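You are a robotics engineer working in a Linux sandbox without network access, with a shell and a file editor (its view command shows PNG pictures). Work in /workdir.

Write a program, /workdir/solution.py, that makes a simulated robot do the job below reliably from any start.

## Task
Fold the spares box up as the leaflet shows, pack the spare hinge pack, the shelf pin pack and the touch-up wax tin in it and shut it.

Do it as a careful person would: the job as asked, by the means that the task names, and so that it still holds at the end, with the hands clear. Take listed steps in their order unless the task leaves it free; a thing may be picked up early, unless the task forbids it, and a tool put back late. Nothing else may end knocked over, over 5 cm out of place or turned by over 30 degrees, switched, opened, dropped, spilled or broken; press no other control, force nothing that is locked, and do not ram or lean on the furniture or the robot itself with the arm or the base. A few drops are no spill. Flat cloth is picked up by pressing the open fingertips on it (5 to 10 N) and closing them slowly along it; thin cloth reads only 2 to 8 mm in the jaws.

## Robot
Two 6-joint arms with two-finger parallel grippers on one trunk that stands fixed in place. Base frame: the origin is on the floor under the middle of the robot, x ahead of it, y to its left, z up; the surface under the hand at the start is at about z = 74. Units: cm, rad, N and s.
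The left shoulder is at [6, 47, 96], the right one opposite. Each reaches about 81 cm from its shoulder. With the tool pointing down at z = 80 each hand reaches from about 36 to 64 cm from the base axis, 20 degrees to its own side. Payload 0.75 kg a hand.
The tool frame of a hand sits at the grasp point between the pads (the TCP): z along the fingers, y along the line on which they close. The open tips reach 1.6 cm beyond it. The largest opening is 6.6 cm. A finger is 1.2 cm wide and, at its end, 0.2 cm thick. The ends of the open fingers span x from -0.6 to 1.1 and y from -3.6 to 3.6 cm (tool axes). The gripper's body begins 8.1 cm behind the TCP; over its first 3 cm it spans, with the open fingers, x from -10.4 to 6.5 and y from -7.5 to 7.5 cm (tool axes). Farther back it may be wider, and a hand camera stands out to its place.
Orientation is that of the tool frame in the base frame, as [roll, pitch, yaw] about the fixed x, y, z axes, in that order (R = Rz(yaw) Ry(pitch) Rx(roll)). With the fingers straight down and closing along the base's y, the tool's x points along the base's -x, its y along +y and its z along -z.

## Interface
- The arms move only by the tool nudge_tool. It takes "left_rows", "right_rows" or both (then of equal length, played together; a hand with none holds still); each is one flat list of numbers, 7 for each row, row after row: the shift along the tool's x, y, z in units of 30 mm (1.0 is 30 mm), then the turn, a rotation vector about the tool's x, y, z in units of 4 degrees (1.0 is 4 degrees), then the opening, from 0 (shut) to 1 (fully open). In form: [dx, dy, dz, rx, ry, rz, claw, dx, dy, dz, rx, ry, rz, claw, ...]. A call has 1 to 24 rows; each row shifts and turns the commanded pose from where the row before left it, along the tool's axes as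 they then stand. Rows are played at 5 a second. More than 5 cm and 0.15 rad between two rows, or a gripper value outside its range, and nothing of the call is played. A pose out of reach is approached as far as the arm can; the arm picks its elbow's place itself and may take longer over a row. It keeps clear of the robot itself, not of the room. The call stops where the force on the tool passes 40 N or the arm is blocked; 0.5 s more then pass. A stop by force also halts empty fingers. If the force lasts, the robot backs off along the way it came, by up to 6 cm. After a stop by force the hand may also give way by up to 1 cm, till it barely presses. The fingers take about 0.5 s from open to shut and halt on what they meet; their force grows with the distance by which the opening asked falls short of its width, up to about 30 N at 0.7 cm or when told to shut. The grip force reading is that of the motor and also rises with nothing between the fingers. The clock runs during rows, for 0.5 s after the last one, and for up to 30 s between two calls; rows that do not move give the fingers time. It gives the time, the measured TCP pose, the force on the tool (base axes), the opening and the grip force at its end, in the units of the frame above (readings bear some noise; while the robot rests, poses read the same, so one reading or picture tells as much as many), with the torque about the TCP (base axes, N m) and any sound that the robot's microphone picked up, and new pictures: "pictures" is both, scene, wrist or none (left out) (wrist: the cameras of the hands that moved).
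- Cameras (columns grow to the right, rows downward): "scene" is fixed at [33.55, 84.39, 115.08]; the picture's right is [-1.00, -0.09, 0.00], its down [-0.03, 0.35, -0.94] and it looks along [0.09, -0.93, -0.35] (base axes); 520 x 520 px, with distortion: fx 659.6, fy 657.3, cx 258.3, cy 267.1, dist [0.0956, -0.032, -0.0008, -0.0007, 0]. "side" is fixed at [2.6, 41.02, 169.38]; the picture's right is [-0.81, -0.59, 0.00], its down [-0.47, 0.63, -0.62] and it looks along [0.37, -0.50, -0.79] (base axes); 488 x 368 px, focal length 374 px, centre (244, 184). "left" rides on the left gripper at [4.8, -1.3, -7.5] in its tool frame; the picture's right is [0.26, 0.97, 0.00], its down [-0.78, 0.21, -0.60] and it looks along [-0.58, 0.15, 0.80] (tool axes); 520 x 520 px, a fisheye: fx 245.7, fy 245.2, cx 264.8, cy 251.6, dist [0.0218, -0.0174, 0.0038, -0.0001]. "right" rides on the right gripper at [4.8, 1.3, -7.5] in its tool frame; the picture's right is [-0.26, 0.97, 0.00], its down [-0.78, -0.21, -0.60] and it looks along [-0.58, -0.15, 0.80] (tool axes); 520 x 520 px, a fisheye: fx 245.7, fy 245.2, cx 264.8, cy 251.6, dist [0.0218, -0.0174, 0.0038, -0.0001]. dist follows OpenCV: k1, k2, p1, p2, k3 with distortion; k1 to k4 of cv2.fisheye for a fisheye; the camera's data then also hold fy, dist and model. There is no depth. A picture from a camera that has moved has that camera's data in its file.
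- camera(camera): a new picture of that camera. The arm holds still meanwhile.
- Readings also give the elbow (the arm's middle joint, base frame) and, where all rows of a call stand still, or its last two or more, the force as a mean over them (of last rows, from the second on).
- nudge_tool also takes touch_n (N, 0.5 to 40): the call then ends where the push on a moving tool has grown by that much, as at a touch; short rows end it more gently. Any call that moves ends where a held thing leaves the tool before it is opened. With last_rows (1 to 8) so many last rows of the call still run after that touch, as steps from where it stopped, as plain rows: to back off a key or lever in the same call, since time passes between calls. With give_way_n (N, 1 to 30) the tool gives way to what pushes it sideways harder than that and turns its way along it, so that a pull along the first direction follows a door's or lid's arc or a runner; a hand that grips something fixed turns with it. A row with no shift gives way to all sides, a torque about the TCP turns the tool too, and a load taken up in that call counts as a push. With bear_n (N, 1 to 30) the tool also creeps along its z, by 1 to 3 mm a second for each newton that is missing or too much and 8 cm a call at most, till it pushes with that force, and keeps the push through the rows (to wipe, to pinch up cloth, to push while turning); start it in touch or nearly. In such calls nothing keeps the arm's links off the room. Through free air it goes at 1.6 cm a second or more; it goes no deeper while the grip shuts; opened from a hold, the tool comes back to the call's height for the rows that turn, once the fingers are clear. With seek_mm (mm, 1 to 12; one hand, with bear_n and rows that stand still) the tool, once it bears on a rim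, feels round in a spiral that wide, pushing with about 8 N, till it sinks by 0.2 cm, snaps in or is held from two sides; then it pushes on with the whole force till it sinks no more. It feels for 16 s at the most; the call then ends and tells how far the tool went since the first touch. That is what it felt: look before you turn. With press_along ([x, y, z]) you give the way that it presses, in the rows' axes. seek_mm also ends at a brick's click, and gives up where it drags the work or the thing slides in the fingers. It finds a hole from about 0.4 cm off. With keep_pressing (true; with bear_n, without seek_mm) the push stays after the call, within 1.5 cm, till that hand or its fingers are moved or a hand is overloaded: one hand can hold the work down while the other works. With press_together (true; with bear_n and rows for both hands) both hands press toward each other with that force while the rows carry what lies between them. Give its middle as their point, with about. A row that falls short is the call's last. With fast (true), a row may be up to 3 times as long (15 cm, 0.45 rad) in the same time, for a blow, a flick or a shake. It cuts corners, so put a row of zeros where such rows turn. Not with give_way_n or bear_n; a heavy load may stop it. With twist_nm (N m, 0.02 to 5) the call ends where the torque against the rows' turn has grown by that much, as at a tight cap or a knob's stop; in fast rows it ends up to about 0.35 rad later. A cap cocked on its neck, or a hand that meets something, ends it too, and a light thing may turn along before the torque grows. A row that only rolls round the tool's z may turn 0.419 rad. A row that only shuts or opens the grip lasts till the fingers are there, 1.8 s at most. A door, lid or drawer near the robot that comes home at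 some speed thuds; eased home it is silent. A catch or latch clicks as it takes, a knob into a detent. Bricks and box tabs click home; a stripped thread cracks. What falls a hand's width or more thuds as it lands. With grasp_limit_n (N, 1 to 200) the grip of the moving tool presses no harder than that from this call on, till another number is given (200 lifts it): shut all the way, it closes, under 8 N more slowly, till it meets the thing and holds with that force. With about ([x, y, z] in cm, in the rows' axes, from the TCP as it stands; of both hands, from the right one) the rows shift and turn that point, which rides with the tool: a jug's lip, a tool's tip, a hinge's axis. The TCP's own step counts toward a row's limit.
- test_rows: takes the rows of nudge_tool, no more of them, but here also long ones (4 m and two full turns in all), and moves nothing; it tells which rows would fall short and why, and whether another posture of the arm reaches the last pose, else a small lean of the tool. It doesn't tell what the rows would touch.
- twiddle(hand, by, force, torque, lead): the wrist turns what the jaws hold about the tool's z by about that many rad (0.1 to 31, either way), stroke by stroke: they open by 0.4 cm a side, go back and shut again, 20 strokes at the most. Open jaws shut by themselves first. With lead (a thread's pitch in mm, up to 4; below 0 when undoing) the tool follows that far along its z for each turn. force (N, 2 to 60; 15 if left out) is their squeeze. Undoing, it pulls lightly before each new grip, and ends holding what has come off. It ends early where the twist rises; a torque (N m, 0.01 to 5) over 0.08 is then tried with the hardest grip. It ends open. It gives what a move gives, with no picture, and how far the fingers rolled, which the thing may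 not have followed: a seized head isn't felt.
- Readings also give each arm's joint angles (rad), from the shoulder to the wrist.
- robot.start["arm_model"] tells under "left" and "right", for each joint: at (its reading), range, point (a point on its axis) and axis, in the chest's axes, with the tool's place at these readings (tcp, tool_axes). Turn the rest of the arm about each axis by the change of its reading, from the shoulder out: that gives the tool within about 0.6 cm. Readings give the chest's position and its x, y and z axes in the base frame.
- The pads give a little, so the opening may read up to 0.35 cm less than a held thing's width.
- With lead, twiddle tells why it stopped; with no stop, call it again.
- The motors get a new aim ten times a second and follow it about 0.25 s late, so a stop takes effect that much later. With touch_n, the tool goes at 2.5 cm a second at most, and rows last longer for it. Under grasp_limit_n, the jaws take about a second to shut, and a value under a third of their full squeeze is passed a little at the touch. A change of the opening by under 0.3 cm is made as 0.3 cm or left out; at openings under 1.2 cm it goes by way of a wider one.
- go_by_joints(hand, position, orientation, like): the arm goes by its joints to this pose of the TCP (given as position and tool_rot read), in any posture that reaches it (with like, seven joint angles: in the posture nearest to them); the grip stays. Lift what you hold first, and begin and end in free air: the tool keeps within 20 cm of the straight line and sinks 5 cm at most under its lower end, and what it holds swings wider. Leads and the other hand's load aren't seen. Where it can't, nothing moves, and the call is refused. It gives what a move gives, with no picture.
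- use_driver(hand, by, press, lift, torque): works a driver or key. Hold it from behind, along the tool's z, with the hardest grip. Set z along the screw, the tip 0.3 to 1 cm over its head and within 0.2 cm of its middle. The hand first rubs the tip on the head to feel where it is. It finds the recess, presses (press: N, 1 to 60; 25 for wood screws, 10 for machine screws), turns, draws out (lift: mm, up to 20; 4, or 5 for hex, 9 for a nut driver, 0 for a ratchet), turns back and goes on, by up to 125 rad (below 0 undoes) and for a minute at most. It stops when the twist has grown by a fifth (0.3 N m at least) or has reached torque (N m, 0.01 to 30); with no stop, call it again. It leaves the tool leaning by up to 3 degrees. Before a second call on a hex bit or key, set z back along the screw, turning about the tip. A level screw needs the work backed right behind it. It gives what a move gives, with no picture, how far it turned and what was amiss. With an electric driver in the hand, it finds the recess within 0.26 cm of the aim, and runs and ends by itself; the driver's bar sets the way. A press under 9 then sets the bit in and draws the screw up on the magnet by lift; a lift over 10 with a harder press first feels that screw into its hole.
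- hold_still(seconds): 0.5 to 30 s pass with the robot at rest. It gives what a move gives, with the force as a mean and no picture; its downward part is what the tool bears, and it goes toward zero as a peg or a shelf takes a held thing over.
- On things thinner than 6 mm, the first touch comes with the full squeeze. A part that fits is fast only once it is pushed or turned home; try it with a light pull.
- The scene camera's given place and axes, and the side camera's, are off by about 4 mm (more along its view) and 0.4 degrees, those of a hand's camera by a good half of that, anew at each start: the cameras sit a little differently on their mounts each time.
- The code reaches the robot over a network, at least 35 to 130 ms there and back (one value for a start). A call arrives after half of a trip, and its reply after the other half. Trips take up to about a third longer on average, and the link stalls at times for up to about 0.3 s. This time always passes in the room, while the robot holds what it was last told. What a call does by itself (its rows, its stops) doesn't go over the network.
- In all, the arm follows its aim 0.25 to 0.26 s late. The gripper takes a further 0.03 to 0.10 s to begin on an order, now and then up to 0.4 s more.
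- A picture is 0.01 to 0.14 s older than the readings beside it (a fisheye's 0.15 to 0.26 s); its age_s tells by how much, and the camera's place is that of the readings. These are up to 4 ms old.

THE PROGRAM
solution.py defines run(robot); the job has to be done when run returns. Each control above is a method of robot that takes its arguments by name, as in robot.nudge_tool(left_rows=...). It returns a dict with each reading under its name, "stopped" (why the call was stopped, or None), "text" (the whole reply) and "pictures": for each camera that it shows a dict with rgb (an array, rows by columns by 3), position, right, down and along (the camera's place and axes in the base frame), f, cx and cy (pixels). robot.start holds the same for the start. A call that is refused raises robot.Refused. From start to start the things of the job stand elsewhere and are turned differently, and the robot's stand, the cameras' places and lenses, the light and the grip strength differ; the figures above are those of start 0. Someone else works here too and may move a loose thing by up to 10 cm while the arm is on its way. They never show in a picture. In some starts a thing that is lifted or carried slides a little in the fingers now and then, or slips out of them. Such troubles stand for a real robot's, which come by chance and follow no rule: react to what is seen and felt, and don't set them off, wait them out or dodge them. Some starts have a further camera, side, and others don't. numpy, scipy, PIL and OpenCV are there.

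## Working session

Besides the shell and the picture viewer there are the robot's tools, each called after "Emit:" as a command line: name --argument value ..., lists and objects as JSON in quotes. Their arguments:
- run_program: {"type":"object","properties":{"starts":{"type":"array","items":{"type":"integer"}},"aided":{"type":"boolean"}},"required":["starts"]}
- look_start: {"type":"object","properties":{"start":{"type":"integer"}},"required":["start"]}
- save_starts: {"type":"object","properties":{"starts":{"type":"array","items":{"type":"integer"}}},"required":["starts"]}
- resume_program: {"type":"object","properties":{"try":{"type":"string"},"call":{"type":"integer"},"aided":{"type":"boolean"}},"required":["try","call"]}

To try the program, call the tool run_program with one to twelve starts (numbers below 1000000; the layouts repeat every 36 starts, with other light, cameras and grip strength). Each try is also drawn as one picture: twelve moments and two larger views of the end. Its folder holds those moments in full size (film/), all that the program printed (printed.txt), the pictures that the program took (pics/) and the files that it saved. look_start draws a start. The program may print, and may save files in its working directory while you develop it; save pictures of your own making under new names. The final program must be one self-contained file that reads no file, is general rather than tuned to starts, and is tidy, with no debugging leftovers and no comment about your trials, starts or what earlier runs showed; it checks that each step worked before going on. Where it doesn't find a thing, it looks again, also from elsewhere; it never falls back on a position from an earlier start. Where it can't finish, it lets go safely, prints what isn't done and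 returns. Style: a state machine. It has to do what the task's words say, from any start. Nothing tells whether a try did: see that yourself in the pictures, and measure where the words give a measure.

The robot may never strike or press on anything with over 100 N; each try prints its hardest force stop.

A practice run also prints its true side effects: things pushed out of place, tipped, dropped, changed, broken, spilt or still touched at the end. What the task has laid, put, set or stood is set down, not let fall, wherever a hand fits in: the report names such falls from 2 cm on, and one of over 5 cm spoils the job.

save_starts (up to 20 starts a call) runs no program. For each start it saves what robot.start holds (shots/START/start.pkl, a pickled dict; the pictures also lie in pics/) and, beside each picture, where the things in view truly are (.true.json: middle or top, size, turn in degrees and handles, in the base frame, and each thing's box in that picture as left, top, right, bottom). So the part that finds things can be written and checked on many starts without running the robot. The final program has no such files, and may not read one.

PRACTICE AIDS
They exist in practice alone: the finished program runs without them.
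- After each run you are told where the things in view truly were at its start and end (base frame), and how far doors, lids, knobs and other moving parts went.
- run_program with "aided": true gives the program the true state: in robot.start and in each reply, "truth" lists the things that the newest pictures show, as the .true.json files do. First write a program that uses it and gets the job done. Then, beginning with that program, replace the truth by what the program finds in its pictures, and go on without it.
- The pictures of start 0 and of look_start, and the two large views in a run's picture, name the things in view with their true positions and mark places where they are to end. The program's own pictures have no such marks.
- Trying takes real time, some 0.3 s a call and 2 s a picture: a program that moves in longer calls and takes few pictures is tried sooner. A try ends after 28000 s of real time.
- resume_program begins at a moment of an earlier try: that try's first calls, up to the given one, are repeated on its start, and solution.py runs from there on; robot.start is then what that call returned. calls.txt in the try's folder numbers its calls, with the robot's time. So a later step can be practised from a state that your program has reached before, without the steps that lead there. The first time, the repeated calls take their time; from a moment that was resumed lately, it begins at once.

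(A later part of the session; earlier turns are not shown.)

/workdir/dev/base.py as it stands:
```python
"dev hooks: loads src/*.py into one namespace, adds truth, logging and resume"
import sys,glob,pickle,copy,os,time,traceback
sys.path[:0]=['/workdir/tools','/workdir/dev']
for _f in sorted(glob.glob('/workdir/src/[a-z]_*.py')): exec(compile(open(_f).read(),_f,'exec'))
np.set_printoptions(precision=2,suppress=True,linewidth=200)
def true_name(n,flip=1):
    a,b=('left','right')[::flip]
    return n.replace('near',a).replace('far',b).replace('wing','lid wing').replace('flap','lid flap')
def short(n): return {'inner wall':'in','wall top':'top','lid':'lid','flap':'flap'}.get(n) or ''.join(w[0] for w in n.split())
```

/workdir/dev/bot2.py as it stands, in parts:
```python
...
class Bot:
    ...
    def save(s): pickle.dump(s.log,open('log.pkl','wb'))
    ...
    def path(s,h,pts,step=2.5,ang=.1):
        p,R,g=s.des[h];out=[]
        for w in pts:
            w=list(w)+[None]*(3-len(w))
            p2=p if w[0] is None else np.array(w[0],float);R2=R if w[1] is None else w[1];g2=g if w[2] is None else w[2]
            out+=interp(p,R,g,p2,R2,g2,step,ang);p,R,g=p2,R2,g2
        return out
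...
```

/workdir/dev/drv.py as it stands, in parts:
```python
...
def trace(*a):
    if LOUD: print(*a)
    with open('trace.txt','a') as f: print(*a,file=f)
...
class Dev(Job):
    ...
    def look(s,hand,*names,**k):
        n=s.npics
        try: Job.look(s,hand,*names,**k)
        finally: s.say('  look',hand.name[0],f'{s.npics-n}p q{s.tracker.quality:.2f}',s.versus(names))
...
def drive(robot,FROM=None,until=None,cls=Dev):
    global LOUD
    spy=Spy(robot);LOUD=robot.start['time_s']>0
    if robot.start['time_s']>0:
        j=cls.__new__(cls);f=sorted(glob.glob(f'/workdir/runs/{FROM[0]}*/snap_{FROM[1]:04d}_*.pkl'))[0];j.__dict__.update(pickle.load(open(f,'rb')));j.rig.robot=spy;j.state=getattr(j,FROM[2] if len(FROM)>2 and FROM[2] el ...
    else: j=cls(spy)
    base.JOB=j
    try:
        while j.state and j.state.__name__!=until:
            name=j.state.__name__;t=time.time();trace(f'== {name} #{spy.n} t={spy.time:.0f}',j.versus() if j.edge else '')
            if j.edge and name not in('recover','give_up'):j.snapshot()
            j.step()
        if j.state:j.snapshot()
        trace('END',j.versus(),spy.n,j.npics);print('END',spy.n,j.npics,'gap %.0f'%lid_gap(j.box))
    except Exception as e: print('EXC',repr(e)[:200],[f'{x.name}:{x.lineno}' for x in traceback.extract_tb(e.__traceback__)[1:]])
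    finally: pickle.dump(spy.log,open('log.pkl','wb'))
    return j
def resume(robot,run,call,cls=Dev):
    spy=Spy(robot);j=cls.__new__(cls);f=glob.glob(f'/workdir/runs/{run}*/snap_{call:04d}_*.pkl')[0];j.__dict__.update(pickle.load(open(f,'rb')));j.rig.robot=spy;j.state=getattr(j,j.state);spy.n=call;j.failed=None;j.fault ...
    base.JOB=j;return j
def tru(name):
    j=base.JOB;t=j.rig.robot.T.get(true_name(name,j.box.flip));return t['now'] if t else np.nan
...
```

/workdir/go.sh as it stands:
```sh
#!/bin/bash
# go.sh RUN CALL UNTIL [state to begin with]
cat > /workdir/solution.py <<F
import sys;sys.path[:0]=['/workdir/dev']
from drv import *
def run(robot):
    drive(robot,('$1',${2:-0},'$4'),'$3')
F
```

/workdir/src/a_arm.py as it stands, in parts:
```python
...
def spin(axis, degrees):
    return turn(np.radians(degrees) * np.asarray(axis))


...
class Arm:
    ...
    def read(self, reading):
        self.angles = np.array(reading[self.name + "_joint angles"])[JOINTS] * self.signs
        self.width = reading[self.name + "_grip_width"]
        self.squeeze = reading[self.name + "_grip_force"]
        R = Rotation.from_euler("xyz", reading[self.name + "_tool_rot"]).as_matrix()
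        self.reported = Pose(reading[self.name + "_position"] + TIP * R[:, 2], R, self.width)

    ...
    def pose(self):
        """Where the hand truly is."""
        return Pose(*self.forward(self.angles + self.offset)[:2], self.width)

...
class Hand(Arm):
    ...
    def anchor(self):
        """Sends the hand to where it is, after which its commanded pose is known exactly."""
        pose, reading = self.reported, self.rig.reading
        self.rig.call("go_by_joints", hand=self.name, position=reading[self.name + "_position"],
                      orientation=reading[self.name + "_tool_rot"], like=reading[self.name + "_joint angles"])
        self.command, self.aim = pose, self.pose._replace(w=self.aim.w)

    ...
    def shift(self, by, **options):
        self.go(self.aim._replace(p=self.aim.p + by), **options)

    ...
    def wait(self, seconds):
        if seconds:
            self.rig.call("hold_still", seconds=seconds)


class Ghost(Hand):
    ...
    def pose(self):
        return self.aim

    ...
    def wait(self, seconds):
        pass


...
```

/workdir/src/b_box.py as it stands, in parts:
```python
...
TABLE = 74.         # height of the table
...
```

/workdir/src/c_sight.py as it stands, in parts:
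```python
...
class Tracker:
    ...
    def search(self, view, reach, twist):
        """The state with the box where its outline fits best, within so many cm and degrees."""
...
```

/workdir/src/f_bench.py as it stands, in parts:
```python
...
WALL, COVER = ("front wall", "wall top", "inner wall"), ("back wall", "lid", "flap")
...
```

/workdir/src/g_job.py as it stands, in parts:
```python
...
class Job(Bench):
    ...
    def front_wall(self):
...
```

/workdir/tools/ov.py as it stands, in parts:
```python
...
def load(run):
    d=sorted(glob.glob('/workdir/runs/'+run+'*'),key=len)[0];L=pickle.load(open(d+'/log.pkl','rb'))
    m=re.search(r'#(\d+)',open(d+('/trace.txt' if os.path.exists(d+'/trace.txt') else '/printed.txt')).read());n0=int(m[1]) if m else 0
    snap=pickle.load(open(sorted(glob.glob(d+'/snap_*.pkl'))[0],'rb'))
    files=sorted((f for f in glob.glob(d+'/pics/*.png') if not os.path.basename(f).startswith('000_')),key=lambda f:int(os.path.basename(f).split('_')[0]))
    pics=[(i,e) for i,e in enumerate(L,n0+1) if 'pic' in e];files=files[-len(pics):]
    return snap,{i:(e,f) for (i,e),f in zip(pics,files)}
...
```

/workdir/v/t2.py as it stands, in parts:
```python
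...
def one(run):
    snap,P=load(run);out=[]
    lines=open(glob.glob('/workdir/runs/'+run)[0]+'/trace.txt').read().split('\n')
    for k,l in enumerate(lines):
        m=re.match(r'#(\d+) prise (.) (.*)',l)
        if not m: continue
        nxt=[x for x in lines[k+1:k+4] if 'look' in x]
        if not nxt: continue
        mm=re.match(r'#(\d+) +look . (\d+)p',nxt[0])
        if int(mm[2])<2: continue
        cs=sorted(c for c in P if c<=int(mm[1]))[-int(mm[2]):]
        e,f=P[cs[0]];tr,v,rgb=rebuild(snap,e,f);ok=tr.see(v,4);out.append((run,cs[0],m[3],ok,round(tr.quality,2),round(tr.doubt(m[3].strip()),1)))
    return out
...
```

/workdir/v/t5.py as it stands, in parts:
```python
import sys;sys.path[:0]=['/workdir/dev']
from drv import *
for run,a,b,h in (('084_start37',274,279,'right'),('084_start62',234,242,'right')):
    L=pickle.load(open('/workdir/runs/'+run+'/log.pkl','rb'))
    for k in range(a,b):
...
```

```bash
cd /workdir
ls runs/086_start64 | head; ls runs/086_start64/pics | wc -l; sed -n 1,3p runs/086_start64/calls.txt | cut -c1-300; grep -n -i "stop\|short" runs/086_start64/calls.txt | cut -c1-200 | head -20; ls runs/086_start64/pics | grep png | tail -45 | tr '\n' ' '
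```

```text
calls.txt
film
film.png
pics
printed.txt
solution.py
218
1 0.9 s go_by_joints
2 1.7 s go_by_joints
3 4.0 s nudge_tool
432_right.png 439_left.png 448_left.png 451_left.png 459_right.png 463_right.png 474_right.png 477_right.png 480_right.png 488_right.png 497_right.png 500_right.png 509_left.png 514_left.png 524_left.png 532_right.png 540_right.png 543_right.png 552_left.png 556_left.png 566_left.png 570_left.png 578_right.png 586_right.png 591_left.png 598_right.png 608_right.png 611_right.png 620_right.png 623_right.png 626_right.png 643_right.png 646_right.png 659_left.png 662_left.png 669_right.png 683_left.png 686_left.png 693_right.png 706_left.png 709_left.png 716_right.png 730_left.png 733_left.png 740_right.png 
```

```bash
cd /workdir && python3 - <<'E'
from PIL import Image,ImageDraw
import glob
fs=['598_right','608_right','611_right','620_right','623_right','626_right','643_right','646_right']
im=Image.new('RGB',(4*380,2*380))
for k,f in enumerate(fs):
    a=Image.open(f'runs/086_start64/pics/{f}.png').convert('RGB').resize((380,380));ImageDraw.Draw(a).text((4,4),f,fill='yellow');im.paste(a,(k%4*380,k//4*380))
im.save('v/a.png')
E
awk 'NR>=540 && NR<=625' runs/086_start64/calls.txt | tr '\n' ';' | sed 's/nudge_tool/n/g; s/ s / /g'; ./go.sh 0 0 none
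```

```text
540 1192.9 n;541 1194.3 n;542 1195.5 n;543 1199.4 n;544 1200.7 n;545 1200.8 camera;546 1201.9 n;547 1204.2 n;548 1206.2 n;549 1210.9 n;550 1213.5 hold_still;551 1215.5 n;552 1217.6 n;553 1218.9 n;554 1219.0 camera;555 1221.0 n;556 1222.3 n;557 1222.4 camera;558 1223.6 n;559 1227.4 n;560 1230.1 n;561 1232.4 n;562 1241.0 hold_still;563 1244.2 n;564 1247.0 n;565 1248.3 n;566 1248.4 camera;567 1253.2 n;568 1254.4 n;569 1254.5 camera;570 1259.1 n;571 1260.3 n;572 1260.5 camera;573 1261.6 n;574 1266.0 n;575 1269.2 n;576 1270.2 n;577 1271.9 n;578 1273.5 n;579 1275.1 n;580 1276.3 n;581 1277.3 n;582 1278.7 n;583 1280.6 n;584 1281.7 n;585 1283.9 n;586 1285.2 n;587 1286.4 n;588 1286.6 camera;589 1288.6 n;590 1289.9 n;591 1290.0 camera;592 1292.8 n;593 1293.8 n;594 1296.0 n;595 1297.4 n;596 1299.7 n;597 1300.6 go_by_joints;598 1302.0 n;599 1304.3 n;600 1305.2 go_by_joints;601 1308.4 n;602 1310.4 n;603 1311.6 n;604 1311.7 camera;605 1315.0 n;606 1316.2 n;607 1316.3 camera;608 1317.5 n;609 1319.2 n;610 1320.6 n;611 1322.0 n;612 1326.0 n;613 1327.2 n;614 1327.3 camera;615 1328.7 n;616 1329.7 n;617 1331.8 n;618 1333.2 n;619 1335.5 n;620 1336.4 go_by_joints;621 1337.8 n;622 1340.1 n;623 1340.9 go_by_joints;624 1344.2 n;625 1346.4 n;
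```

View /workdir/v/a.png

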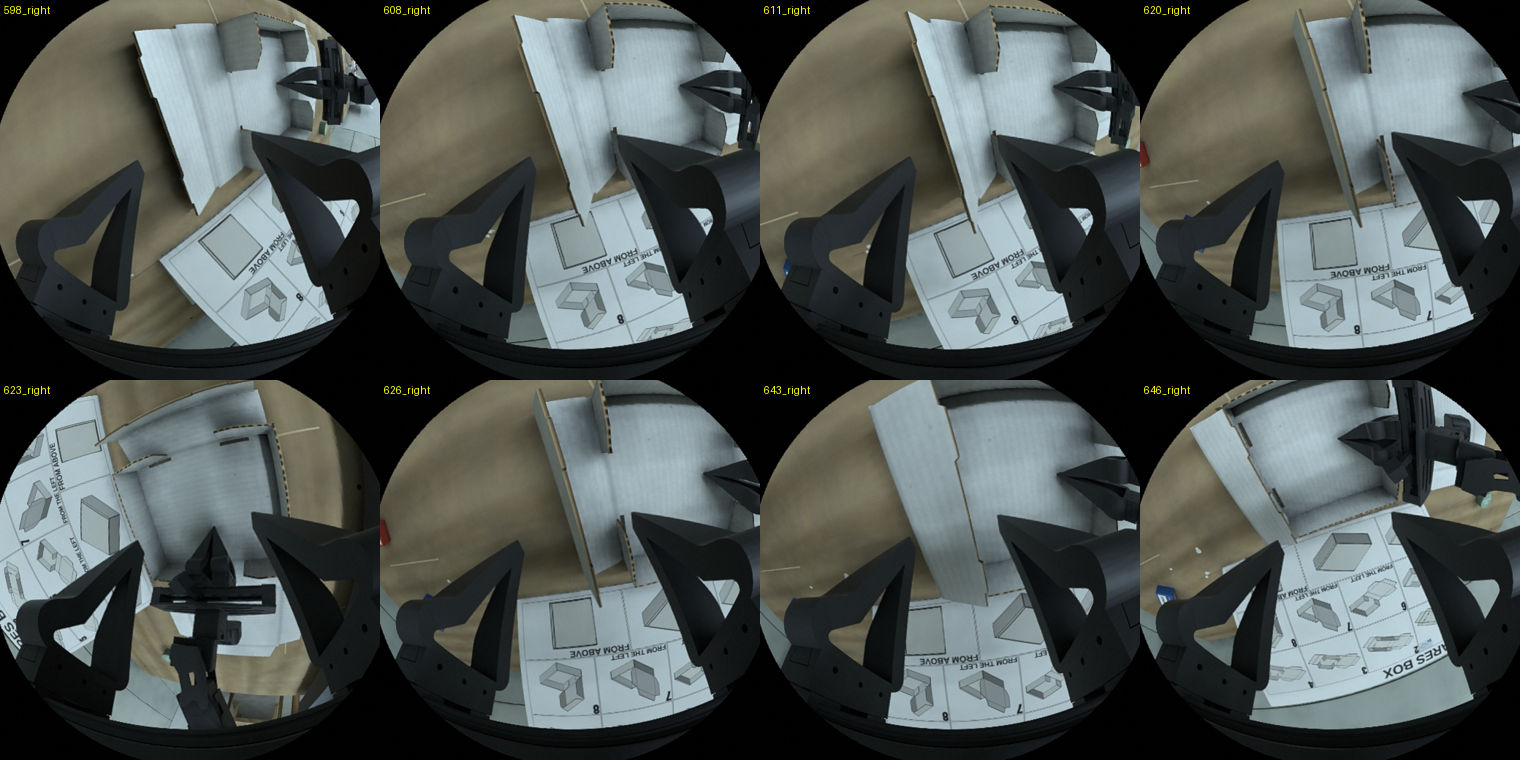

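Emit:
run_program --starts '[64,66]' --aided true

```text
start 64: the program ran to its end; ended at 2216 s after 999 calls; force stops 1, the hardest at 41 N; side effects: none; picture: runs/087_start64/film.png
truly, at the start (base frame, cm): spares box middle [35.5, -9.3, 74.1], turned -4.0 degrees; spare hinge pack middle [50.3, -45.3, 75.2], turned 134.0 degrees; spares box inside top [35.5, -9.2, 74.3], turned -4.0 degrees; shelf pin pack middle [30.2, -36.9, 75.1], turned -112.0 degrees; touch-up wax tin middle [58.2, 34.5, 75.2], turned 99.0 degrees; spares box back wall middle [36.3, 2.0, 74.1], turned to -0.0 degrees (shut 90.0, open 0.0); spares box lid middle [37.0, 12.8, 74.1], turned to 0.0 degrees (shut 90.0, open 0.0); spares box left back ear middle [24.0, 2.8, 74.1], turned to 0.0 degrees (shut 90.0, open 0.0); spares box left lid wing middle [25.8, 13.9, 74.1], turned to 0.0 degrees (shut 90.0, open 0.0); spares box right back ear middle [48.6, 1.1, 74.1], turned to 0.0 degrees (shut 90.0, open 0.0); spares box inner wall middle [34.3, -26.5, 74.1], turned to -0.0 degrees (shut 90.0, open 0.0); spares box right lid wing middle [48.3, 12.3, 74.1], turned to 0.0 degrees (shut 90.0, open 0.0); spares box wall top middle [34.5, -23.6, 74.1], turned to -0.0 degrees (shut 90.0, open 0.0); spares box left side middle [23.2, -8.5, 74.1], turned to 0.0 degrees (shut 90.0, open 0.0); spares box lid flap middle [37.8, 23.1, 74.1], turned to 0.0 degrees (shut 90.0, open 0.0); spares box front wall middle [34.7, -20.6, 74.1], turned to -0.0 degrees (shut 90.0, open 0.0)
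truly, at the end (base frame, cm): spares box middle [39.0, -7.3, 74.1], turned -4.0 degrees; spare hinge pack middle [42.5, -6.9, 75.5], turned -95.0 degrees; spares box inside top [39.0, -7.1, 74.3], turned -4.0 degrees; shelf pin pack middle [35.0, -10.2, 75.4], turned -94.0 degrees; touch-up wax tin middle [35.2, -3.5, 75.5], turned 26.0 degrees; spares box wall top middle [38.4, -15.6, 79.5], turned to 81.8 degrees (shut 90.0, open 0.0); spares box left front ear middle [31.7, -15.1, 76.8], turned to 89.6 degrees (shut 90.0, open 0.0); spares box front wall middle [38.4, -15.9, 76.8], turned to 89.5 degrees (shut 90.0, open 0.0); spares box inner wall middle [38.4, -15.2, 76.9], turned to 97.3 degrees (shut 90.0, open 0.0); spares box lid flap middle [38.4, -14.8, 76.9], turned to 86.3 degrees (shut 90.0, open 0.0); spares box right front ear middle [45.1, -16.1, 76.8], turned to 89.6 degrees (shut 90.0, open 0.0); spares box lid middle [39.0, -6.5, 79.3], turned to 93.5 degrees (shut 90.0, open 0.0); spares box left side middle [29.3, -6.6, 76.8], turned to 89.5 degrees (shut 90.0, open 0.0); spares box left lid wing middle [29.9, -6.2, 77.2], turned to 92.6 degrees (shut 90.0, open 0.0); spares box right lid wing middle [48.0, -7.5, 77.2], turned to 93.9 degrees (shut 90.0, open 0.0); spares box right side middle [48.6, -8.0, 76.8], turned to 89.5 degrees (shut 90.0, open 0.0)
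truly, parts that move: spares box back wall turns from 90 (shut) to 0 (open) degrees: -0 at the start, -0.5 to 90.5 on the way, 87.7 at the end; spares box lid turns from 90 (shut) to 0 (open) degrees: 0 at the start, -1.5 to 93.5 on the way, 93.5 at the end; spares box left back ear turns from 90 (shut) to 0 (open) degrees: 0 at the start, -49.7 to 140.9 on the way, 89.6 at the end; spares box left lid wing turns from 90 (shut) to 0 (open) degrees: 0 at the start, 0 to 155.7 on the way, 92.6 at the end; spares box right back ear turns from 90 (shut) to 0 (open) degrees: 0 at the start, -35 to 143.9 on the way, 89.5 at the end; spares box inner wall turns from 90 (shut) to 0 (open) degrees: -0 at the start, -0 to 110.5 on the way, 97.3 at the end; spares box right lid wing turns from 90 (shut) to 0 (open) degrees: 0 at the start, 0 to 157.9 on the way, 93.9 at the end; spares box wall top turns from 90 (shut) to 0 (open) degrees: -0 at the start, -0 to 104.1 on the way, 81.8 at the end
sides: stopped in row 11 (right hand): the force on the tool passed its limit at 41 N (the readings are from after the stop); the commanded pose is now the measured one
END 999 150 gap 1

start 66: the program ran to its end; ended at 2017 s after 961 calls; force stops 2, the hardest at 40 N; side effects: none; picture: runs/087_start66/film.png
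truly, at the start (base frame, cm): spares box middle [28.9, -13.2, 74.1], turned 13.0 degrees; spare hinge pack middle [55.8, -29.8, 75.2], turned -98.0 degrees; spares box inside top [28.9, -13.0, 74.3], turned 13.0 degrees; shelf pin pack middle [34.2, -43.8, 75.1], turned 70.0 degrees; touch-up wax tin middle [33.7, 39.0, 75.2], turned 102.0 degrees; spares box right back ear middle [38.3, 0.6, 74.1], turned to 0.0 degrees (shut 90.0, open 0.0); spares box right lid wing middle [34.7, 11.3, 74.1], turned to 0.0 degrees (shut 90.0, open 0.0); spares box back wall middle [26.3, -2.2, 74.1], turned to -0.0 degrees (shut 90.0, open 0.0); spares box lid middle [23.8, 8.3, 74.1], turned to 0.0 degrees (shut 90.0, open 0.0); spares box right side middle [40.9, -10.4, 74.1], turned to 0.0 degrees (shut 90.0, open 0.0); spares box lid flap middle [21.4, 18.4, 74.1], turned to 0.0 degrees (shut 90.0, open 0.0); spares box left back ear middle [14.4, -5.1, 74.1], turned to 0.0 degrees (shut 90.0, open 0.0); spares box left lid wing middle [12.8, 6.1, 74.1], turned to 0.0 degrees (shut 90.0, open 0.0); spares box inner wall middle [32.9, -30.0, 74.1], turned to -0.0 degrees (shut 90.0, open 0.0); box leaflet middle [65.8, 3.1, 87.3], turned -95.0 degrees; spares box wall top middle [32.2, -27.1, 74.1], turned to -0.0 degrees (shut 90.0, open 0.0)
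truly, at the end (base frame, cm): spares box middle [38.6, -4.7, 74.1], turned 0.0 degrees; spare hinge pack middle [42.3, -4.7, 75.5], turned -91.0 degrees; spares box inside top [38.6, -4.6, 74.3], turned 0.0 degrees; shelf pin pack middle [34.8, -8.0, 75.4], turned 89.0 degrees; touch-up wax tin middle [34.8, -1.1, 75.5], turned 37.0 degrees; spares box wall top middle [38.6, -13.1, 79.5], turned to 81.5 degrees (shut 90.0, open 0.0); spares box left front ear middle [31.8, -13.0, 76.8], turned to 89.6 degrees (shut 90.0, open 0.0); spares box front wall middle [38.5, -13.4, 76.8], turned to 89.5 degrees (shut 90.0, open 0.0); spares box inner wall middle [38.6, -12.7, 76.9], turned to 97.7 degrees (shut 90.0, open 0.0); spares box lid flap middle [38.6, -12.2, 76.8], turned to 86.0 degrees (shut 90.0, open 0.0); spares box left side middle [28.9, -4.7, 76.8], turned to 89.5 degrees (shut 90.0, open 0.0); spares box lid middle [38.6, -4.0, 79.2], turned to 93.8 degrees (shut 90.0, open 0.0); spares box left lid wing middle [29.5, -4.2, 77.1], turned to 91.1 degrees (shut 90.0, open 0.0); spares box left back ear middle [31.9, 3.6, 76.8], turned to 89.9 degrees (shut 90.0, open 0.0); spares box back wall middle [38.7, 4.0, 76.8], turned to 87.8 degrees (shut 90.0, open 0.0); spares box right lid wing middle [47.7, -4.4, 77.1], turned to 92.6 degrees (shut 90.0, open 0.0)
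truly, parts that move: spares box right back ear turns from 90 (shut) to 0 (open) degrees: 0 at the start, -66.5 to 144.4 on the way, 89.9 at the end; spares box right lid wing turns from 90 (shut) to 0 (open) degrees: 0 at the start, 0 to 156.1 on the way, 92.6 at the end; spares box back wall turns from 90 (shut) to 0 (open) degrees: -0 at the start, -0.3 to 90.5 on the way, 87.8 at the end; spares box lid turns from 90 (shut) to 0 (open) degrees: 0 at the start, -6.3 to 93.8 on the way, 93.8 at the end; spares box right side turns from 90 (shut) to 0 (open) degrees: 0 at the start, 0 to 157.3 on the way, 89.5 at the end; spares box lid flap turns from 90 (shut) to 0 (open) degrees: 0 at the start, -12.4 to 129 on the way, 86 at the end; spares box left back ear turns from 90 (shut) to 0 (open) degrees: 0 at the start, -59.6 to 145.9 on the way, 89.9 at the end; spares box left lid wing turns from 90 (shut) to 0 (open) degrees: 0 at the start, 0 to 153 on the way, 91.1 at the end
sides: stopped in row 13 (right hand): the force on the tool passed its limit at 40 N (the readings are from after the stop); the commanded pose is now the measured one
front_wall: stopped in row 1 (right hand): the force on the tool passed its limit at 40 N (the readings are from after the stop); the commanded pose is now the measured one
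END 961 145 gap 1
```

```bash
cd /workdir && cat > tools/walls.py <<'E'
"python3 tools/walls.py RUN... : the roll of the front wall"
import sys;sys.path[:0]=['/workdir/dev']
from drv import *
for d in sorted(sum((glob.glob('/workdir/runs/'+a+'*') for a in sys.argv[1:]),[])):
    if not os.path.exists(d+'/log.pkl'): continue
    L=pickle.load(open(d+'/log.pkl','rb'));txt=open(d+'/trace.txt').read();n0=int(re.search(r'#(\d+)',txt)[1])
    for m in re.finditer(r'#(\d+) roll_wall_over (.).*\n(?:#\d+   look.*\n)*(?:#(\d+) )?(\S*)',txt):
        a,h=int(m[1]),{'l':'left','r':'right'}[m[2]];b=int(m[3] or a+20)
        f=lambda e:'/'.join('%.0f'%e['T'][n]['now'] for n in WALL)
        seq=L[a-n0:b-n0]
        print(d[14:].replace('_start','/'),f(seq[0]),'|',' '.join(f(e) for e in seq[-11:-6]),'| w%.2f'%seq[-3]['r'][h+'_grip_width'],f(seq[-3]),f(seq[-1]),m[4],'clicks',[k-len(seq) for k,e in enumerate(L[a-n0:b-n0+30]) if 'click' in e['r']['text']])
E
python3 tools/walls.py 072 073 083 084 087
```

```text
072/10 27/59/17 | 84/59/17 87/58/17 88/64/23 90/80/30 90/97/41 | w0.82 90/71/109 90/70/109 lock_wall clicks [6]
072/20 23/57/23 | 77/57/24 81/57/24 84/63/32 86/78/41 88/90/54 | w0.84 90/70/110 90/70/109 lock_wall clicks [6]
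072/32 24/61/19 | 80/61/19 82/61/19 86/68/22 88/85/29 88/97/44 | w0.84 90/71/110 90/81/98 == clicks [-2]
073/14 22/54/30 | 77/54/30 84/54/31 86/56/40 86/71/51 87/80/65 | w0.81 90/71/109 90/70/109 lock_wall clicks [6]
073/22 23/65/16 | 83/65/17 85/65/17 88/70/22 90/86/28 89/98/48 | w0.80 90/71/109 90/70/108 lock_wall clicks [6]
073/3 25/64/5 | 80/64/5 85/63/5 87/80/7 90/97/11 90/99/42 | w0.82 90/71/109 90/81/98 == clicks [-2]
073/31 22/62/18 | 74/62/18 82/62/18 85/69/24 87/86/31 88/97/49 | w0.85 90/70/110 90/70/109 lock_wall clicks [6]
073/34 23/62/15 | 83/62/15 87/62/15 88/71/21 90/90/28 90/98/45 | w0.83 90/71/109 90/70/109 lock_wall clicks [6]
073/8 22/59/26 | 82/59/27 85/59/27 87/62/35 89/78/43 88/89/56 | w0.83 90/71/109 90/70/108 lock_wall clicks [6]
084/37 26/62/13 | 82/61/13 85/61/13 88/69/17 89/87/22 90/97/44 | w0.79 90/70/110 90/70/109 lock_wall clicks [6]
084/43 24/61/16 | 24/61/16 78/61/16 83/61/16 88/69/21 88/85/28 | w0.86 90/71/109 90/81/98 == clicks [-1]
084/55 23/63/17 | 82/62/17 85/62/17 87/68/20 88/86/27 90/98/42 | w0.85 90/71/109 90/70/109 lock_wall clicks [6]
084/62 24/62/17 | 89/85/29 89/97/44 89/97/54 89/88/75 90/71/110 | w6.61 90/81/98 90/81/98 == clicks [-5]
084/69 22/62/16 | 80/62/16 86/62/17 87/71/23 89/88/29 90/97/46 | w0.80 90/71/110 90/70/109 lock_wall clicks [6]
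087/64 23/61/19 | 80/61/19 84/61/19 86/69/21 87/86/29 88/97/44 | w1.51 89/73/99 89/72/102 lock_wall clicks [16]
087/66 24/62/16 | 79/62/16 85/61/16 86/69/22 88/86/28 88/97/44 | w0.84 90/71/109 90/70/109 lock_wall clicks [29]
```

```bash
cd /workdir && cat > solution.py <<'E'
import sys;sys.path[:0]=['/workdir/dev']
from drv import *
def run(robot):
    s=robot.start
    print({t['name'][11:]:round(t['now']) for t in s.get('truth') or [] if 'now' in t and 'wall' in t['name']},s['right_position'],s['right_tool_rot'],s['right_grip_width'],s['right_force'])
    j=pickle.load(open(glob.glob('/workdir/runs/087_start64/snap_*front_wall.pkl')[0],'rb'));h=j['rig'].hands[1];h.read(s)
    t=[t for t in s['truth'] if t['name']=='spares box'][0];p=h.pose;o=p.p+p.R[:,1]*p.w/2*np.sign(-p.R[1,1])
    print('outer tip in true box frame',(spin(Z,-t['yaw'])@(o-[*t['centre'][:2],TABLE])).round(2),h.offset.round(3),h.stand.round(2))
    robot.camera(camera='right')
E
grep -n "roll_wall\|lock_wall\|break_wall\|lift_front" -A1 runs/087_start64/trace.txt | cut -c1-150
```

```text
63:#520 lift_front_wall r
64-#532   look r 1p q0.78 fw=36/36 @36.9,-2.2,-1 e-0.4,0.3,0
65:#532 break_wall_top r
66-#548   look r 2p q0.67 fw=19/23 in=26/19 @37.0,-2.2,-1 e-0.3,0.3,0
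67:#548 roll_wall_over r
68:#565 lock_wall r
69:#575 lock_wall r
70-#589   look r 1p q0.75 fw=90/90 @37.0,-2.3,-0 e-0.4,0.3,1
```

Emit:
resume_program --try "086_start64" --call 576 --aided true

```text
start 64: the program ran to its end; ended at 1270 s after 1 calls; force stops 0; side effects: spares box is still touched; spares box front is still touched; picture: runs/088_start64/film.png
truly, at the start (base frame, cm): spares box middle [35.5, -9.3, 74.1], turned -4.0 degrees; spare hinge pack middle [50.3, -45.3, 75.2], turned 134.0 degrees; spares box inside top [35.5, -9.2, 74.3], turned -4.0 degrees; shelf pin pack middle [30.2, -36.9, 75.1], turned -112.0 degrees; touch-up wax tin middle [58.2, 34.5, 75.2], turned 99.0 degrees; spares box back wall middle [36.3, 2.0, 74.1], turned to -0.0 degrees (shut 90.0, open 0.0); spares box lid middle [37.0, 12.8, 74.1], turned to 0.0 degrees (shut 90.0, open 0.0); spares box left back ear middle [24.0, 2.8, 74.1], turned to 0.0 degrees (shut 90.0, open 0.0); spares box left lid wing middle [25.8, 13.9, 74.1], turned to 0.0 degrees (shut 90.0, open 0.0); spares box right back ear middle [48.6, 1.1, 74.1], turned to 0.0 degrees (shut 90.0, open 0.0); spares box inner wall middle [34.3, -26.5, 74.1], turned to -0.0 degrees (shut 90.0, open 0.0); spares box right lid wing middle [48.3, 12.3, 74.1], turned to 0.0 degrees (shut 90.0, open 0.0); spares box wall top middle [34.5, -23.6, 74.1], turned to -0.0 degrees (shut 90.0, open 0.0); spares box left side middle [23.2, -8.5, 74.1], turned to 0.0 degrees (shut 90.0, open 0.0); spares box lid flap middle [37.8, 23.1, 74.1], turned to 0.0 degrees (shut 90.0, open 0.0); spares box front wall middle [34.7, -20.6, 74.1], turned to -0.0 degrees (shut 90.0, open 0.0)
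truly, at the end (base frame, cm): spares box middle [38.0, -4.0, 74.1], turned 0.0 degrees; spare hinge pack middle [51.4, -51.3, 75.2], turned 134.0 degrees; spares box inside top [38.0, -3.9, 74.3], turned 0.0 degrees; shelf pin pack middle [30.3, -51.2, 75.1], turned -112.0 degrees; touch-up wax tin middle [58.2, 34.5, 75.2], turned 99.0 degrees; spares box wall top middle [38.1, -13.0, 79.6], turned to 61.5 degrees (shut 90.0, open 0.0); spares box inner wall middle [38.0, -10.2, 80.5], turned to 19.3 degrees (shut 90.0, open 0.0); spares box front wall middle [38.1, -13.0, 76.8], turned to 83.6 degrees (shut 90.0, open 0.0); spares box back wall middle [38.0, 7.3, 74.1], turned to 0.1 degrees (shut 90.0, open 0.0); spares box right front ear middle [44.9, -12.4, 76.9], turned to 89.0 degrees (shut 90.0, open 0.0); spares box left back ear middle [31.2, 4.4, 76.9], turned to 87.8 degrees (shut 90.0, open 0.0); spares box left front ear middle [31.2, -12.4, 76.9], turned to 88.9 degrees (shut 90.0, open 0.0); spares box right back ear middle [44.8, 4.5, 76.9], turned to 86.1 degrees (shut 90.0, open 0.0); spares box left side middle [28.3, -4.1, 76.8], turned to 87.2 degrees (shut 90.0, open 0.0); spares box right side middle [47.8, -4.0, 76.8], turned to 88.0 degrees (shut 90.0, open 0.0); spares box lid middle [38.0, 18.1, 74.2], turned to -0.1 degrees (shut 90.0, open 0.0)
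truly, parts that move: spares box back wall turns from 90 (shut) to 0 (open) degrees: -0 at the start, -0.4 to 0.3 on the way, 0.1 at the end; spares box lid turns from 90 (shut) to 0 (open) degrees: 0 at the start, -0.2 to 0.2 on the way, -0.1 at the end; spares box left back ear turns from 90 (shut) to 0 (open) degrees: 0 at the start, -49.2 to 147.3 on the way, 87.8 at the end; spares box left lid wing turns from 90 (shut) to 0 (open) degrees: 0 at the start, 0 to 0.2 on the way, 0.2 at the end; spares box right back ear turns from 90 (shut) to 0 (open) degrees: 0 at the start, -33.9 to 144.8 on the way, 86.1 at the end; spares box inner wall turns from 90 (shut) to 0 (open) degrees: -0 at the start, -0 to 50 on the way, 19.3 at the end; spares box right lid wing turns from 90 (shut) to 0 (open) degrees: 0 at the start, 0 to 0.1 on the way, 0.1 at the end; spares box wall top turns from 90 (shut) to 0 (open) degrees: -0 at the start, -0 to 105.8 on the way, 61.5 at the end
{'wall top': 62, 'inner wall': 19, 'front wall': 84, 'back wall': 0} [37.56, -12.77, 80.64] [2.48, 0.009, -3.138] 4.19 [2.0, -1.6, 5.9]
outer tip in true box frame [-0.04 -9.03  4.72] [-0.01 -0.   -0.    0.05  0.03 -0.03] [ 0.16 -0.01 -0.05]
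```

Emit:
resume_program --try "086_start64" --call 578 --aided true

```text
start 64: the program ran to its end; ended at 1274 s after 1 calls; force stops 0; side effects: spares box is still touched; spares box front is still touched; spares box inner is still touched; picture: runs/089_start64/film.png
truly, at the start (base frame, cm): spares box middle [35.5, -9.3, 74.1], turned -4.0 degrees; spare hinge pack middle [50.3, -45.3, 75.2], turned 134.0 degrees; spares box inside top [35.5, -9.2, 74.3], turned -4.0 degrees; shelf pin pack middle [30.2, -36.9, 75.1], turned -112.0 degrees; touch-up wax tin middle [58.2, 34.5, 75.2], turned 99.0 degrees; spares box back wall middle [36.3, 2.0, 74.1], turned to -0.0 degrees (shut 90.0, open 0.0); spares box lid middle [37.0, 12.8, 74.1], turned to 0.0 degrees (shut 90.0, open 0.0); spares box left back ear middle [24.0, 2.8, 74.1], turned to 0.0 degrees (shut 90.0, open 0.0); spares box left lid wing middle [25.8, 13.9, 74.1], turned to 0.0 degrees (shut 90.0, open 0.0); spares box right back ear middle [48.6, 1.1, 74.1], turned to 0.0 degrees (shut 90.0, open 0.0); spares box inner wall middle [34.3, -26.5, 74.1], turned to -0.0 degrees (shut 90.0, open 0.0); spares box right lid wing middle [48.3, 12.3, 74.1], turned to 0.0 degrees (shut 90.0, open 0.0); spares box wall top middle [34.5, -23.6, 74.1], turned to -0.0 degrees (shut 90.0, open 0.0); spares box left side middle [23.2, -8.5, 74.1], turned to 0.0 degrees (shut 90.0, open 0.0); spares box lid flap middle [37.8, 23.1, 74.1], turned to 0.0 degrees (shut 90.0, open 0.0); spares box front wall middle [34.7, -20.6, 74.1], turned to -0.0 degrees (shut 90.0, open 0.0)
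truly, at the end (base frame, cm): spares box middle [38.0, -4.0, 74.1], turned 0.0 degrees; spare hinge pack middle [51.4, -51.3, 75.2], turned 134.0 degrees; spares box inside top [38.0, -3.9, 74.3], turned 0.0 degrees; shelf pin pack middle [30.3, -51.2, 75.1], turned -112.0 degrees; touch-up wax tin middle [58.2, 34.5, 75.2], turned 99.0 degrees; spares box wall top middle [38.1, -12.5, 79.5], turned to 85.3 degrees (shut 90.0, open 0.0); spares box inner wall middle [38.0, -9.8, 78.5], turned to 30.1 degrees (shut 90.0, open 0.0); spares box front wall middle [38.1, -12.8, 76.8], turned to 88.1 degrees (shut 90.0, open 0.0); spares box back wall middle [38.0, 7.3, 74.1], turned to 0.1 degrees (shut 90.0, open 0.0); spares box right front ear middle [44.8, -12.3, 76.9], turned to 90.4 degrees (shut 90.0, open 0.0); spares box left front ear middle [31.3, -12.3, 76.9], turned to 90.9 degrees (shut 90.0, open 0.0); spares box left back ear middle [31.2, 4.4, 76.9], turned to 87.8 degrees (shut 90.0, open 0.0); spares box right back ear middle [44.8, 4.5, 76.9], turned to 86.1 degrees (shut 90.0, open 0.0); spares box left side middle [28.3, -4.1, 76.8], turned to 88.5 degrees (shut 90.0, open 0.0); spares box right side middle [47.7, -4.0, 76.8], turned to 88.6 degrees (shut 90.0, open 0.0); spares box lid middle [38.0, 18.1, 74.2], turned to -0.1 degrees (shut 90.0, open 0.0)
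truly, parts that move: spares box back wall turns from 90 (shut) to 0 (open) degrees: -0 at the start, -0 to 0.1 on the way, 0.1 at the end; spares box lid turns from 90 (shut) to 0 (open) degrees: 0 at the start, -0.1 to 0 on the way, -0.1 at the end; spares box left back ear turns from 90 (shut) to 0 (open) degrees: 0 at the start, 0 to 87.8 on the way, 87.8 at the end; spares box left lid wing turns from 90 (shut) to 0 (open) degrees: 0 at the start, 0 to 0 on the way, 0 at the end; spares box right back ear turns from 90 (shut) to 0 (open) degrees: 0 at the start, 0 to 86.1 on the way, 86.1 at the end; spares box inner wall turns from 90 (shut) to 0 (open) degrees: -0 at the start, -0 to 30.1 on the way, 30.1 at the end; spares box right lid wing turns from 90 (shut) to 0 (open) degrees: 0 at the start, 0 to 0 on the way, 0 at the end; spares box wall top turns from 90 (shut) to 0 (open) degrees: -0 at the start, -0 to 85.3 on the way, 85.3 at the end
{'wall top': 85, 'inner wall': 30, 'front wall': 88, 'back wall': 0} [38.2, -11.0, 80.0] [-3.138, 0.042, 3.14] 3.36 [-6.8, -10.5, 5.5]
outer tip in true box frame [-0.09 -8.77  4.57] [-0.01 -0.   -0.    0.05  0.03 -0.03] [ 0.16 -0.01 -0.05]
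```

```bash
cd /workdir && cat > /tmp/w2.py <<'E'
import sys;sys.path[:0]=['/workdir/dev']
from drv import *
for d in ['087_start64','087_start66','084_start55','084_start69']:
    d='/workdir/runs/'+d;L=pickle.load(open(d+'/log.pkl','rb'));txt=open(d+'/trace.txt').read()
    m=re.search(r'#(\d+) roll_wall_over (.).*\n(?:#\d+   look.*\n)*(?:#(\d+) )?(\S*)',txt);a,b=int(m[1]),int(m[3]);print(d[14:])
    for e in L[b-11:b-2]:
        t=e['T']['spares box'];p=e['arms']['right']['pose'];o=p.p+p.R[:,1]*p.w/2*np.sign(-p.R[1,1]);o=spin(Z,-t['yaw'])@(o-[*t['centre'][:2],TABLE])
        print(' ','/'.join('%.0f'%e['T'][n]['now'] for n in WALL),'v%.2f z%.2f'%(o[1],o[2]),'F%.0f,%.0f'%tuple(e['r']['right_force'][1:]),end=';')
    print()
E
python3 /tmp/w2.py
```

```text
087_start64
  80/61/19 v-9.28 z4.79 F-6,4;  84/61/19 v-9.00 z4.75 F-1,4;  86/69/21 v-8.91 z4.73 F-9,2;  87/86/29 v-8.85 z4.72 F-10,4;  88/97/44 v-8.63 z2.60 F3,6;  89/97/56 v-8.65 z0.86 F-1,4;  89/96/65 v-8.56 z0.72 F11,-8;  89/82/85 v-8.53 z0.79 F11,-8;  89/73/99 v-8.51 z0.79 F10,-5;
087_start66
  79/62/16 v-9.72 z4.55 F-9,4;  85/61/16 v-9.21 z4.77 F-1,4;  86/69/22 v-9.15 z4.82 F-8,2;  88/86/28 v-8.99 z4.66 F-9,2;  88/97/44 v-8.97 z2.66 F2,8;  89/97/57 v-8.94 z0.88 F-1,7;  89/87/77 v-8.87 z0.81 F9,-5;  90/71/109 v-8.84 z0.86 F10,-5;  90/71/109 v-8.82 z0.86 F7,-7;
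084_start55
  82/62/17 v-9.71 z4.64 F-7,5;  85/62/17 v-9.40 z4.74 F-1,5;  87/68/20 v-9.32 z4.69 F-8,2;  88/86/27 v-9.23 z4.58 F-10,4;  90/98/42 v-9.01 z2.70 F0,7;  90/97/55 v-9.03 z0.83 F2,4;  89/96/64 v-9.02 z0.76 F9,-9;  89/74/98 v-8.95 z0.88 F8,-8;  90/71/109 v-8.93 z0.84 F4,-5;
084_start69
  80/62/16 v-9.45 z4.25 F-8,5;  86/62/17 v-9.02 z4.42 F-1,3;  87/71/23 v-8.98 z4.43 F-10,3;  89/88/29 v-8.81 z4.38 F-9,4;  90/97/46 v-8.81 z2.27 F2,6;  90/98/54 v-8.79 z0.65 F-1,8;  89/86/78 v-8.70 z0.53 F11,-6;  90/71/110 v-8.61 z0.61 F7,-6;  90/71/110 v-8.62 z0.61 F8,-6;
```

```bash
cd /workdir && sed -i "s/f(seq\[-3\]),f(seq\[-1\])/'%.0fN'%seq[-3]['r'][h+'_grip_force'],f(seq[-3]),f(seq[-1])/" tools/walls.py && python3 tools/walls.py 072 073 083 084 087 | cut -d'|' -f1,3 | cut -c1-60 | tr '\n' ';'; sed -n 60,110p dev/drv.py | cut -c1-260; grep -n '"inner wall"\|"wall top"\|"front wall"' src/b_box.py
```

```text
072/10 27/59/17 | w0.82 27N 90/71/109 90/70/109 lock_wall cl;072/20 23/57/23 | w0.84 24N 90/70/110 90/70/109 lock_wall cl;072/32 24/61/19 | w0.84 21N 90/71/110 90/81/98 == clicks [-2;073/14 22/54/30 | w0.81 27N 90/71/109 90/70/109 lock_wall cl;073/22 23/65/16 | w0.80 30N 90/71/109 90/70/108 lock_wall cl;073/3 25/64/5 | w0.82 30N 90/71/109 90/81/98 == clicks [-2];073/31 22/62/18 | w0.85 17N 90/70/110 90/70/109 lock_wall cl;073/34 23/62/15 | w0.83 29N 90/71/109 90/70/109 lock_wall cl;073/8 22/59/26 | w0.83 28N 90/71/109 90/70/108 lock_wall cli;084/37 26/62/13 | w0.79 24N 90/70/110 90/70/109 lock_wall cl;084/43 24/61/16 | w0.86 16N 90/71/109 90/81/98 == clicks [-1;084/55 23/63/17 | w0.85 15N 90/71/109 90/70/109 lock_wall cl;084/62 24/62/17 | w6.61 0N 90/81/98 90/81/98 == clicks [-5];084/69 22/62/16 | w0.80 28N 90/71/110 90/70/109 lock_wall cl;087/64 23/61/19 | w1.51 17N 89/73/99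 89/72/102 lock_wall cli;087/66 24/62/16 | w0.84 26N 90/71/109 90/70/109 lock_wall cl;        spy=s.rig.robot;d=dict(s.__dict__);d['state']=s.state.__name__;d['failed']=None;d['faults']=Counter();s.rig.robot=None;s.rig.reading={k:v for k,v in s.rig.reading.items() if k not in('pictures','truth')}
        d['views']={h:copy.copy(v) for h,v in s.views.items()}
        for v in d['views'].values(): v.colour=v.card=v.whiteness=None
        pickle.dump(d,open(f'snap_{spy.n:04d}_{d["state"]}.pkl','wb'));s.rig.robot=spy
def drive(robot,FROM=None,until=None,cls=Dev):
    global LOUD
    spy=Spy(robot);LOUD=robot.start['time_s']>0
    if robot.start['time_s']>0:
        j=cls.__new__(cls);f=sorted(glob.glob(f'/workdir/runs/{FROM[0]}*/snap_{FROM[1]:04d}_*.pkl'))[0];j.__dict__.update(pickle.load(open(f,'rb')));j.rig.robot=spy;j.state=getattr(j,FROM[2] if len(FROM)>2 and FROM[2] else j.state);spy.n=FROM[1];j.failed=None;
    else: j=cls(spy)
    base.JOB=j
    try:
        while j.state and j.state.__name__!=until:
            name=j.state.__name__;t=time.time();trace(f'== {name} #{spy.n} t={spy.time:.0f}',j.versus() if j.edge else '')
            if j.edge and name not in('recover','give_up'):j.snapshot()
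            j.step()
        if j.state:j.snapshot()
        trace('END',j.versus(),spy.n,j.npics);print('END',spy.n,j.npics,'gap %.0f'%lid_gap(j.box))
    except Exception as e: print('EXC',repr(e)[:200],[f'{x.name}:{x.lineno}' for x in traceback.extract_tb(e.__traceback__)[1:]])
    finally: pickle.dump(spy.log,open('log.pkl','wb'))
    return j
def resume(robot,run,call,cls=Dev):
    spy=Spy(robot);j=cls.__new__(cls);f=glob.glob(f'/workdir/runs/{run}*/snap_{call:04d}_*.pkl')[0];j.__dict__.update(pickle.load(open(f,'rb')));j.rig.robot=spy;j.state=getattr(j,j.state);spy.n=call;j.failed=None;j.faults=Counter()
    base.JOB=j;return j
def tru(name):
    j=base.JOB;t=j.rig.robot.T.get(true_name(name,j.box.flip));return t['now'] if t else np.nan
def force(hand):
    return np.array([e for e in base.JOB.rig.robot.log if hand.name+'_force' in e['r']][-1]['r'][hand.name+'_force'])
_take=Rig.take
def take(s,reply):
    _take(s,reply)
    if hasattr(s.robot,'log'): s.robot.log[-1]['arms']={h.name:dict(aim=h.aim,pose=h.pose,command=h.command,reported=h.reported,load=h.load,trim=h.trim,q=h.angles,offset=h.offset,stand=h.stand,heading=h.heading,meant=h.meant) for h in s.hands}
Rig.take=take
_stays=Item.stays
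def stays(s,view):
    r=_stays(s,view)
    if not r: trace('  stays? no',s.name)
    return r
Item.stays=stays
def short(n):
    return {'far wing':'fW','near wing':'nW','flap':'flap','lid':'lid','inner wall':'in','wall top':'top'}.get(n) or ''.join(w[0] for w in n.split())
20:        "front wall": ("base", (0, -8.65), (0, -1), mirrored([(9.8, -8.65), (9.8, -13.98)])),
21:        "wall top": ("front wall", (0, -13.98), (0, -1), mirrored([(9.34, -13.98), (9.34, -14.65)])),
22:        "inner wall": ("wall top", (0, -14.65), (0, -1), mirrored(
```

```bash
cd /workdir && cat > solution.py <<'E'
import sys;sys.path[:0]=['/workdir/dev']
from drv import *
def run(robot):
    f=glob.glob('/workdir/runs/087_start64/snap_*front_wall.pkl')[0];j=resume(robot,'087_start64',int(f.split('snap_')[1][:4]));h=j.rig.hands[1];spy=j.rig.robot
    j.rig.reading=robot.start;h.read(robot.start);h.command=h.reported;h.aim=h.pose._replace(w=0);h.load=h.borne=h.trim=np.zeros(3);h.meant=h.angles+h.offset
    def st(m):
        t=spy.T['spares box'];p=h.pose;o=p.p+p.R[:,1]*p.w/2*np.sign(-p.R[1,1]);o=spin(Z,-t['yaw'])@(o-[*t['centre'][:2],TABLE])
        print(m,'/'.join('%.0f'%tru(n) for n in WALL),'w%.2f %.0fN v%.2f z%.2f'%(h.width,h.squeeze,o[1],o[2]),j.rig.reading['right_force'][1:],j.rig.clicks)
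    st('start');h.wait(1);st('wait')
    h.anchor();st('anchor')
    for k in range(2):
        h.shift(.8*Z,step=.4,rest=2);st('up')
        h.shift(-.8*Z,step=.4,rest=2);st('down')
E
```

```text
(no output)
```

Emit:
resume_program --try "086_start64" --call 583 --aided true

```text
start 64: the program ran to its end; ended at 1289 s after 6 calls; force stops 0; side effects: spares box is still touched; spares box front is still touched; spares box inner is still touched; picture: runs/090_start64/film.png
truly, at the start (base frame, cm): spares box middle [35.5, -9.3, 74.1], turned -4.0 degrees; spare hinge pack middle [50.3, -45.3, 75.2], turned 134.0 degrees; spares box inside top [35.5, -9.2, 74.3], turned -4.0 degrees; shelf pin pack middle [30.2, -36.9, 75.1], turned -112.0 degrees; touch-up wax tin middle [58.2, 34.5, 75.2], turned 99.0 degrees; spares box back wall middle [36.3, 2.0, 74.1], turned to -0.0 degrees (shut 90.0, open 0.0); spares box lid middle [37.0, 12.8, 74.1], turned to 0.0 degrees (shut 90.0, open 0.0); spares box left back ear middle [24.0, 2.8, 74.1], turned to 0.0 degrees (shut 90.0, open 0.0); spares box left lid wing middle [25.8, 13.9, 74.1], turned to 0.0 degrees (shut 90.0, open 0.0); spares box right back ear middle [48.6, 1.1, 74.1], turned to 0.0 degrees (shut 90.0, open 0.0); spares box inner wall middle [34.3, -26.5, 74.1], turned to -0.0 degrees (shut 90.0, open 0.0); spares box right lid wing middle [48.3, 12.3, 74.1], turned to 0.0 degrees (shut 90.0, open 0.0); spares box wall top middle [34.5, -23.6, 74.1], turned to -0.0 degrees (shut 90.0, open 0.0); spares box left side middle [23.2, -8.5, 74.1], turned to 0.0 degrees (shut 90.0, open 0.0); spares box lid flap middle [37.8, 23.1, 74.1], turned to 0.0 degrees (shut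 90.0, open 0.0); spares box front wall middle [34.7, -20.6, 74.1], turned to -0.0 degrees (shut 90.0, open 0.0)
truly, at the end (base frame, cm): spares box middle [38.2, -4.0, 74.1], turned 1.0 degrees; spare hinge pack middle [51.4, -51.3, 75.2], turned 134.0 degrees; spares box inside top [38.2, -3.8, 74.3], turned 1.0 degrees; shelf pin pack middle [30.3, -51.2, 75.1], turned -112.0 degrees; touch-up wax tin middle [58.2, 34.5, 75.2], turned 99.0 degrees; spares box front wall middle [38.3, -12.7, 76.8], turned to 89.7 degrees (shut 90.0, open 0.0); spares box inner wall middle [38.2, -11.9, 77.1], turned to 106.9 degrees (shut 90.0, open 0.0); spares box wall top middle [38.2, -12.3, 79.6], turned to 69.8 degrees (shut 90.0, open 0.0); spares box right front ear middle [45.0, -12.3, 76.8], turned to 89.6 degrees (shut 90.0, open 0.0); spares box left front ear middle [31.5, -12.4, 76.8], turned to 89.6 degrees (shut 90.0, open 0.0); spares box back wall middle [38.0, 7.3, 74.1], turned to 0.1 degrees (shut 90.0, open 0.0); spares box left back ear middle [31.3, 4.4, 76.8], turned to 87.8 degrees (shut 90.0, open 0.0); spares box right back ear middle [44.8, 4.6, 76.8], turned to 86.1 degrees (shut 90.0, open 0.0); spares box left side middle [28.5, -4.1, 76.8], turned to 90.0 degrees (shut 90.0, open 0.0); spares box right side middle [47.8, -3.9, 76.8], turned to 89.9 degrees (shut 90.0, open 0.0); spares box lid middle [37.9, 18.1, 74.2], turned to -0.0 degrees (shut 90.0, open 0.0)
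truly, parts that move: spares box back wall turns from 90 (shut) to 0 (open) degrees: -0 at the start, -0 to 0.5 on the way, 0.1 at the end; spares box lid turns from 90 (shut) to 0 (open) degrees: 0 at the start, -0.1 to 0 on the way, -0 at the end; spares box left back ear turns from 90 (shut) to 0 (open) degrees: 0 at the start, 0 to 87.8 on the way, 87.8 at the end; spares box left lid wing turns from 90 (shut) to 0 (open) degrees: 0 at the start, 0 to 0 on the way, 0 at the end; spares box right back ear turns from 90 (shut) to 0 (open) degrees: 0 at the start, 0 to 86.1 on the way, 86.1 at the end; spares box inner wall turns from 90 (shut) to 0 (open) degrees: -0 at the start, -0 to 106.9 on the way, 106.9 at the end; spares box right lid wing turns from 90 (shut) to 0 (open) degrees: 0 at the start, 0 to 0 on the way, 0 at the end; spares box wall top turns from 90 (shut) to 0 (open) degrees: -0 at the start, -0 to 97.4 on the way, 69.8 at the end
start 89/88/76 w2.22 19N v-8.54 z0.95 [9.1, -7.3] 0
wait 89/86/78 w2.16 18N v-8.56 z0.92 [7.9, -7.6] 0
anchor 89/86/79 w2.15 17N v-8.56 z0.92 [-0.2, 7.3] 0
up 89/80/88 w1.86 16N v-8.59 z1.05 [0.7, -12.0] 0
down 89/78/91 w1.78 15N v-8.53 z0.91 [-2.5, 9.7] 0
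up 89/72/101 w1.43 20N v-8.53 z1.08 [5.7, -11.7] 0
down 90/70/107 w1.11 13N v-8.55 z0.91 [-2.9, 12.3] 0
```

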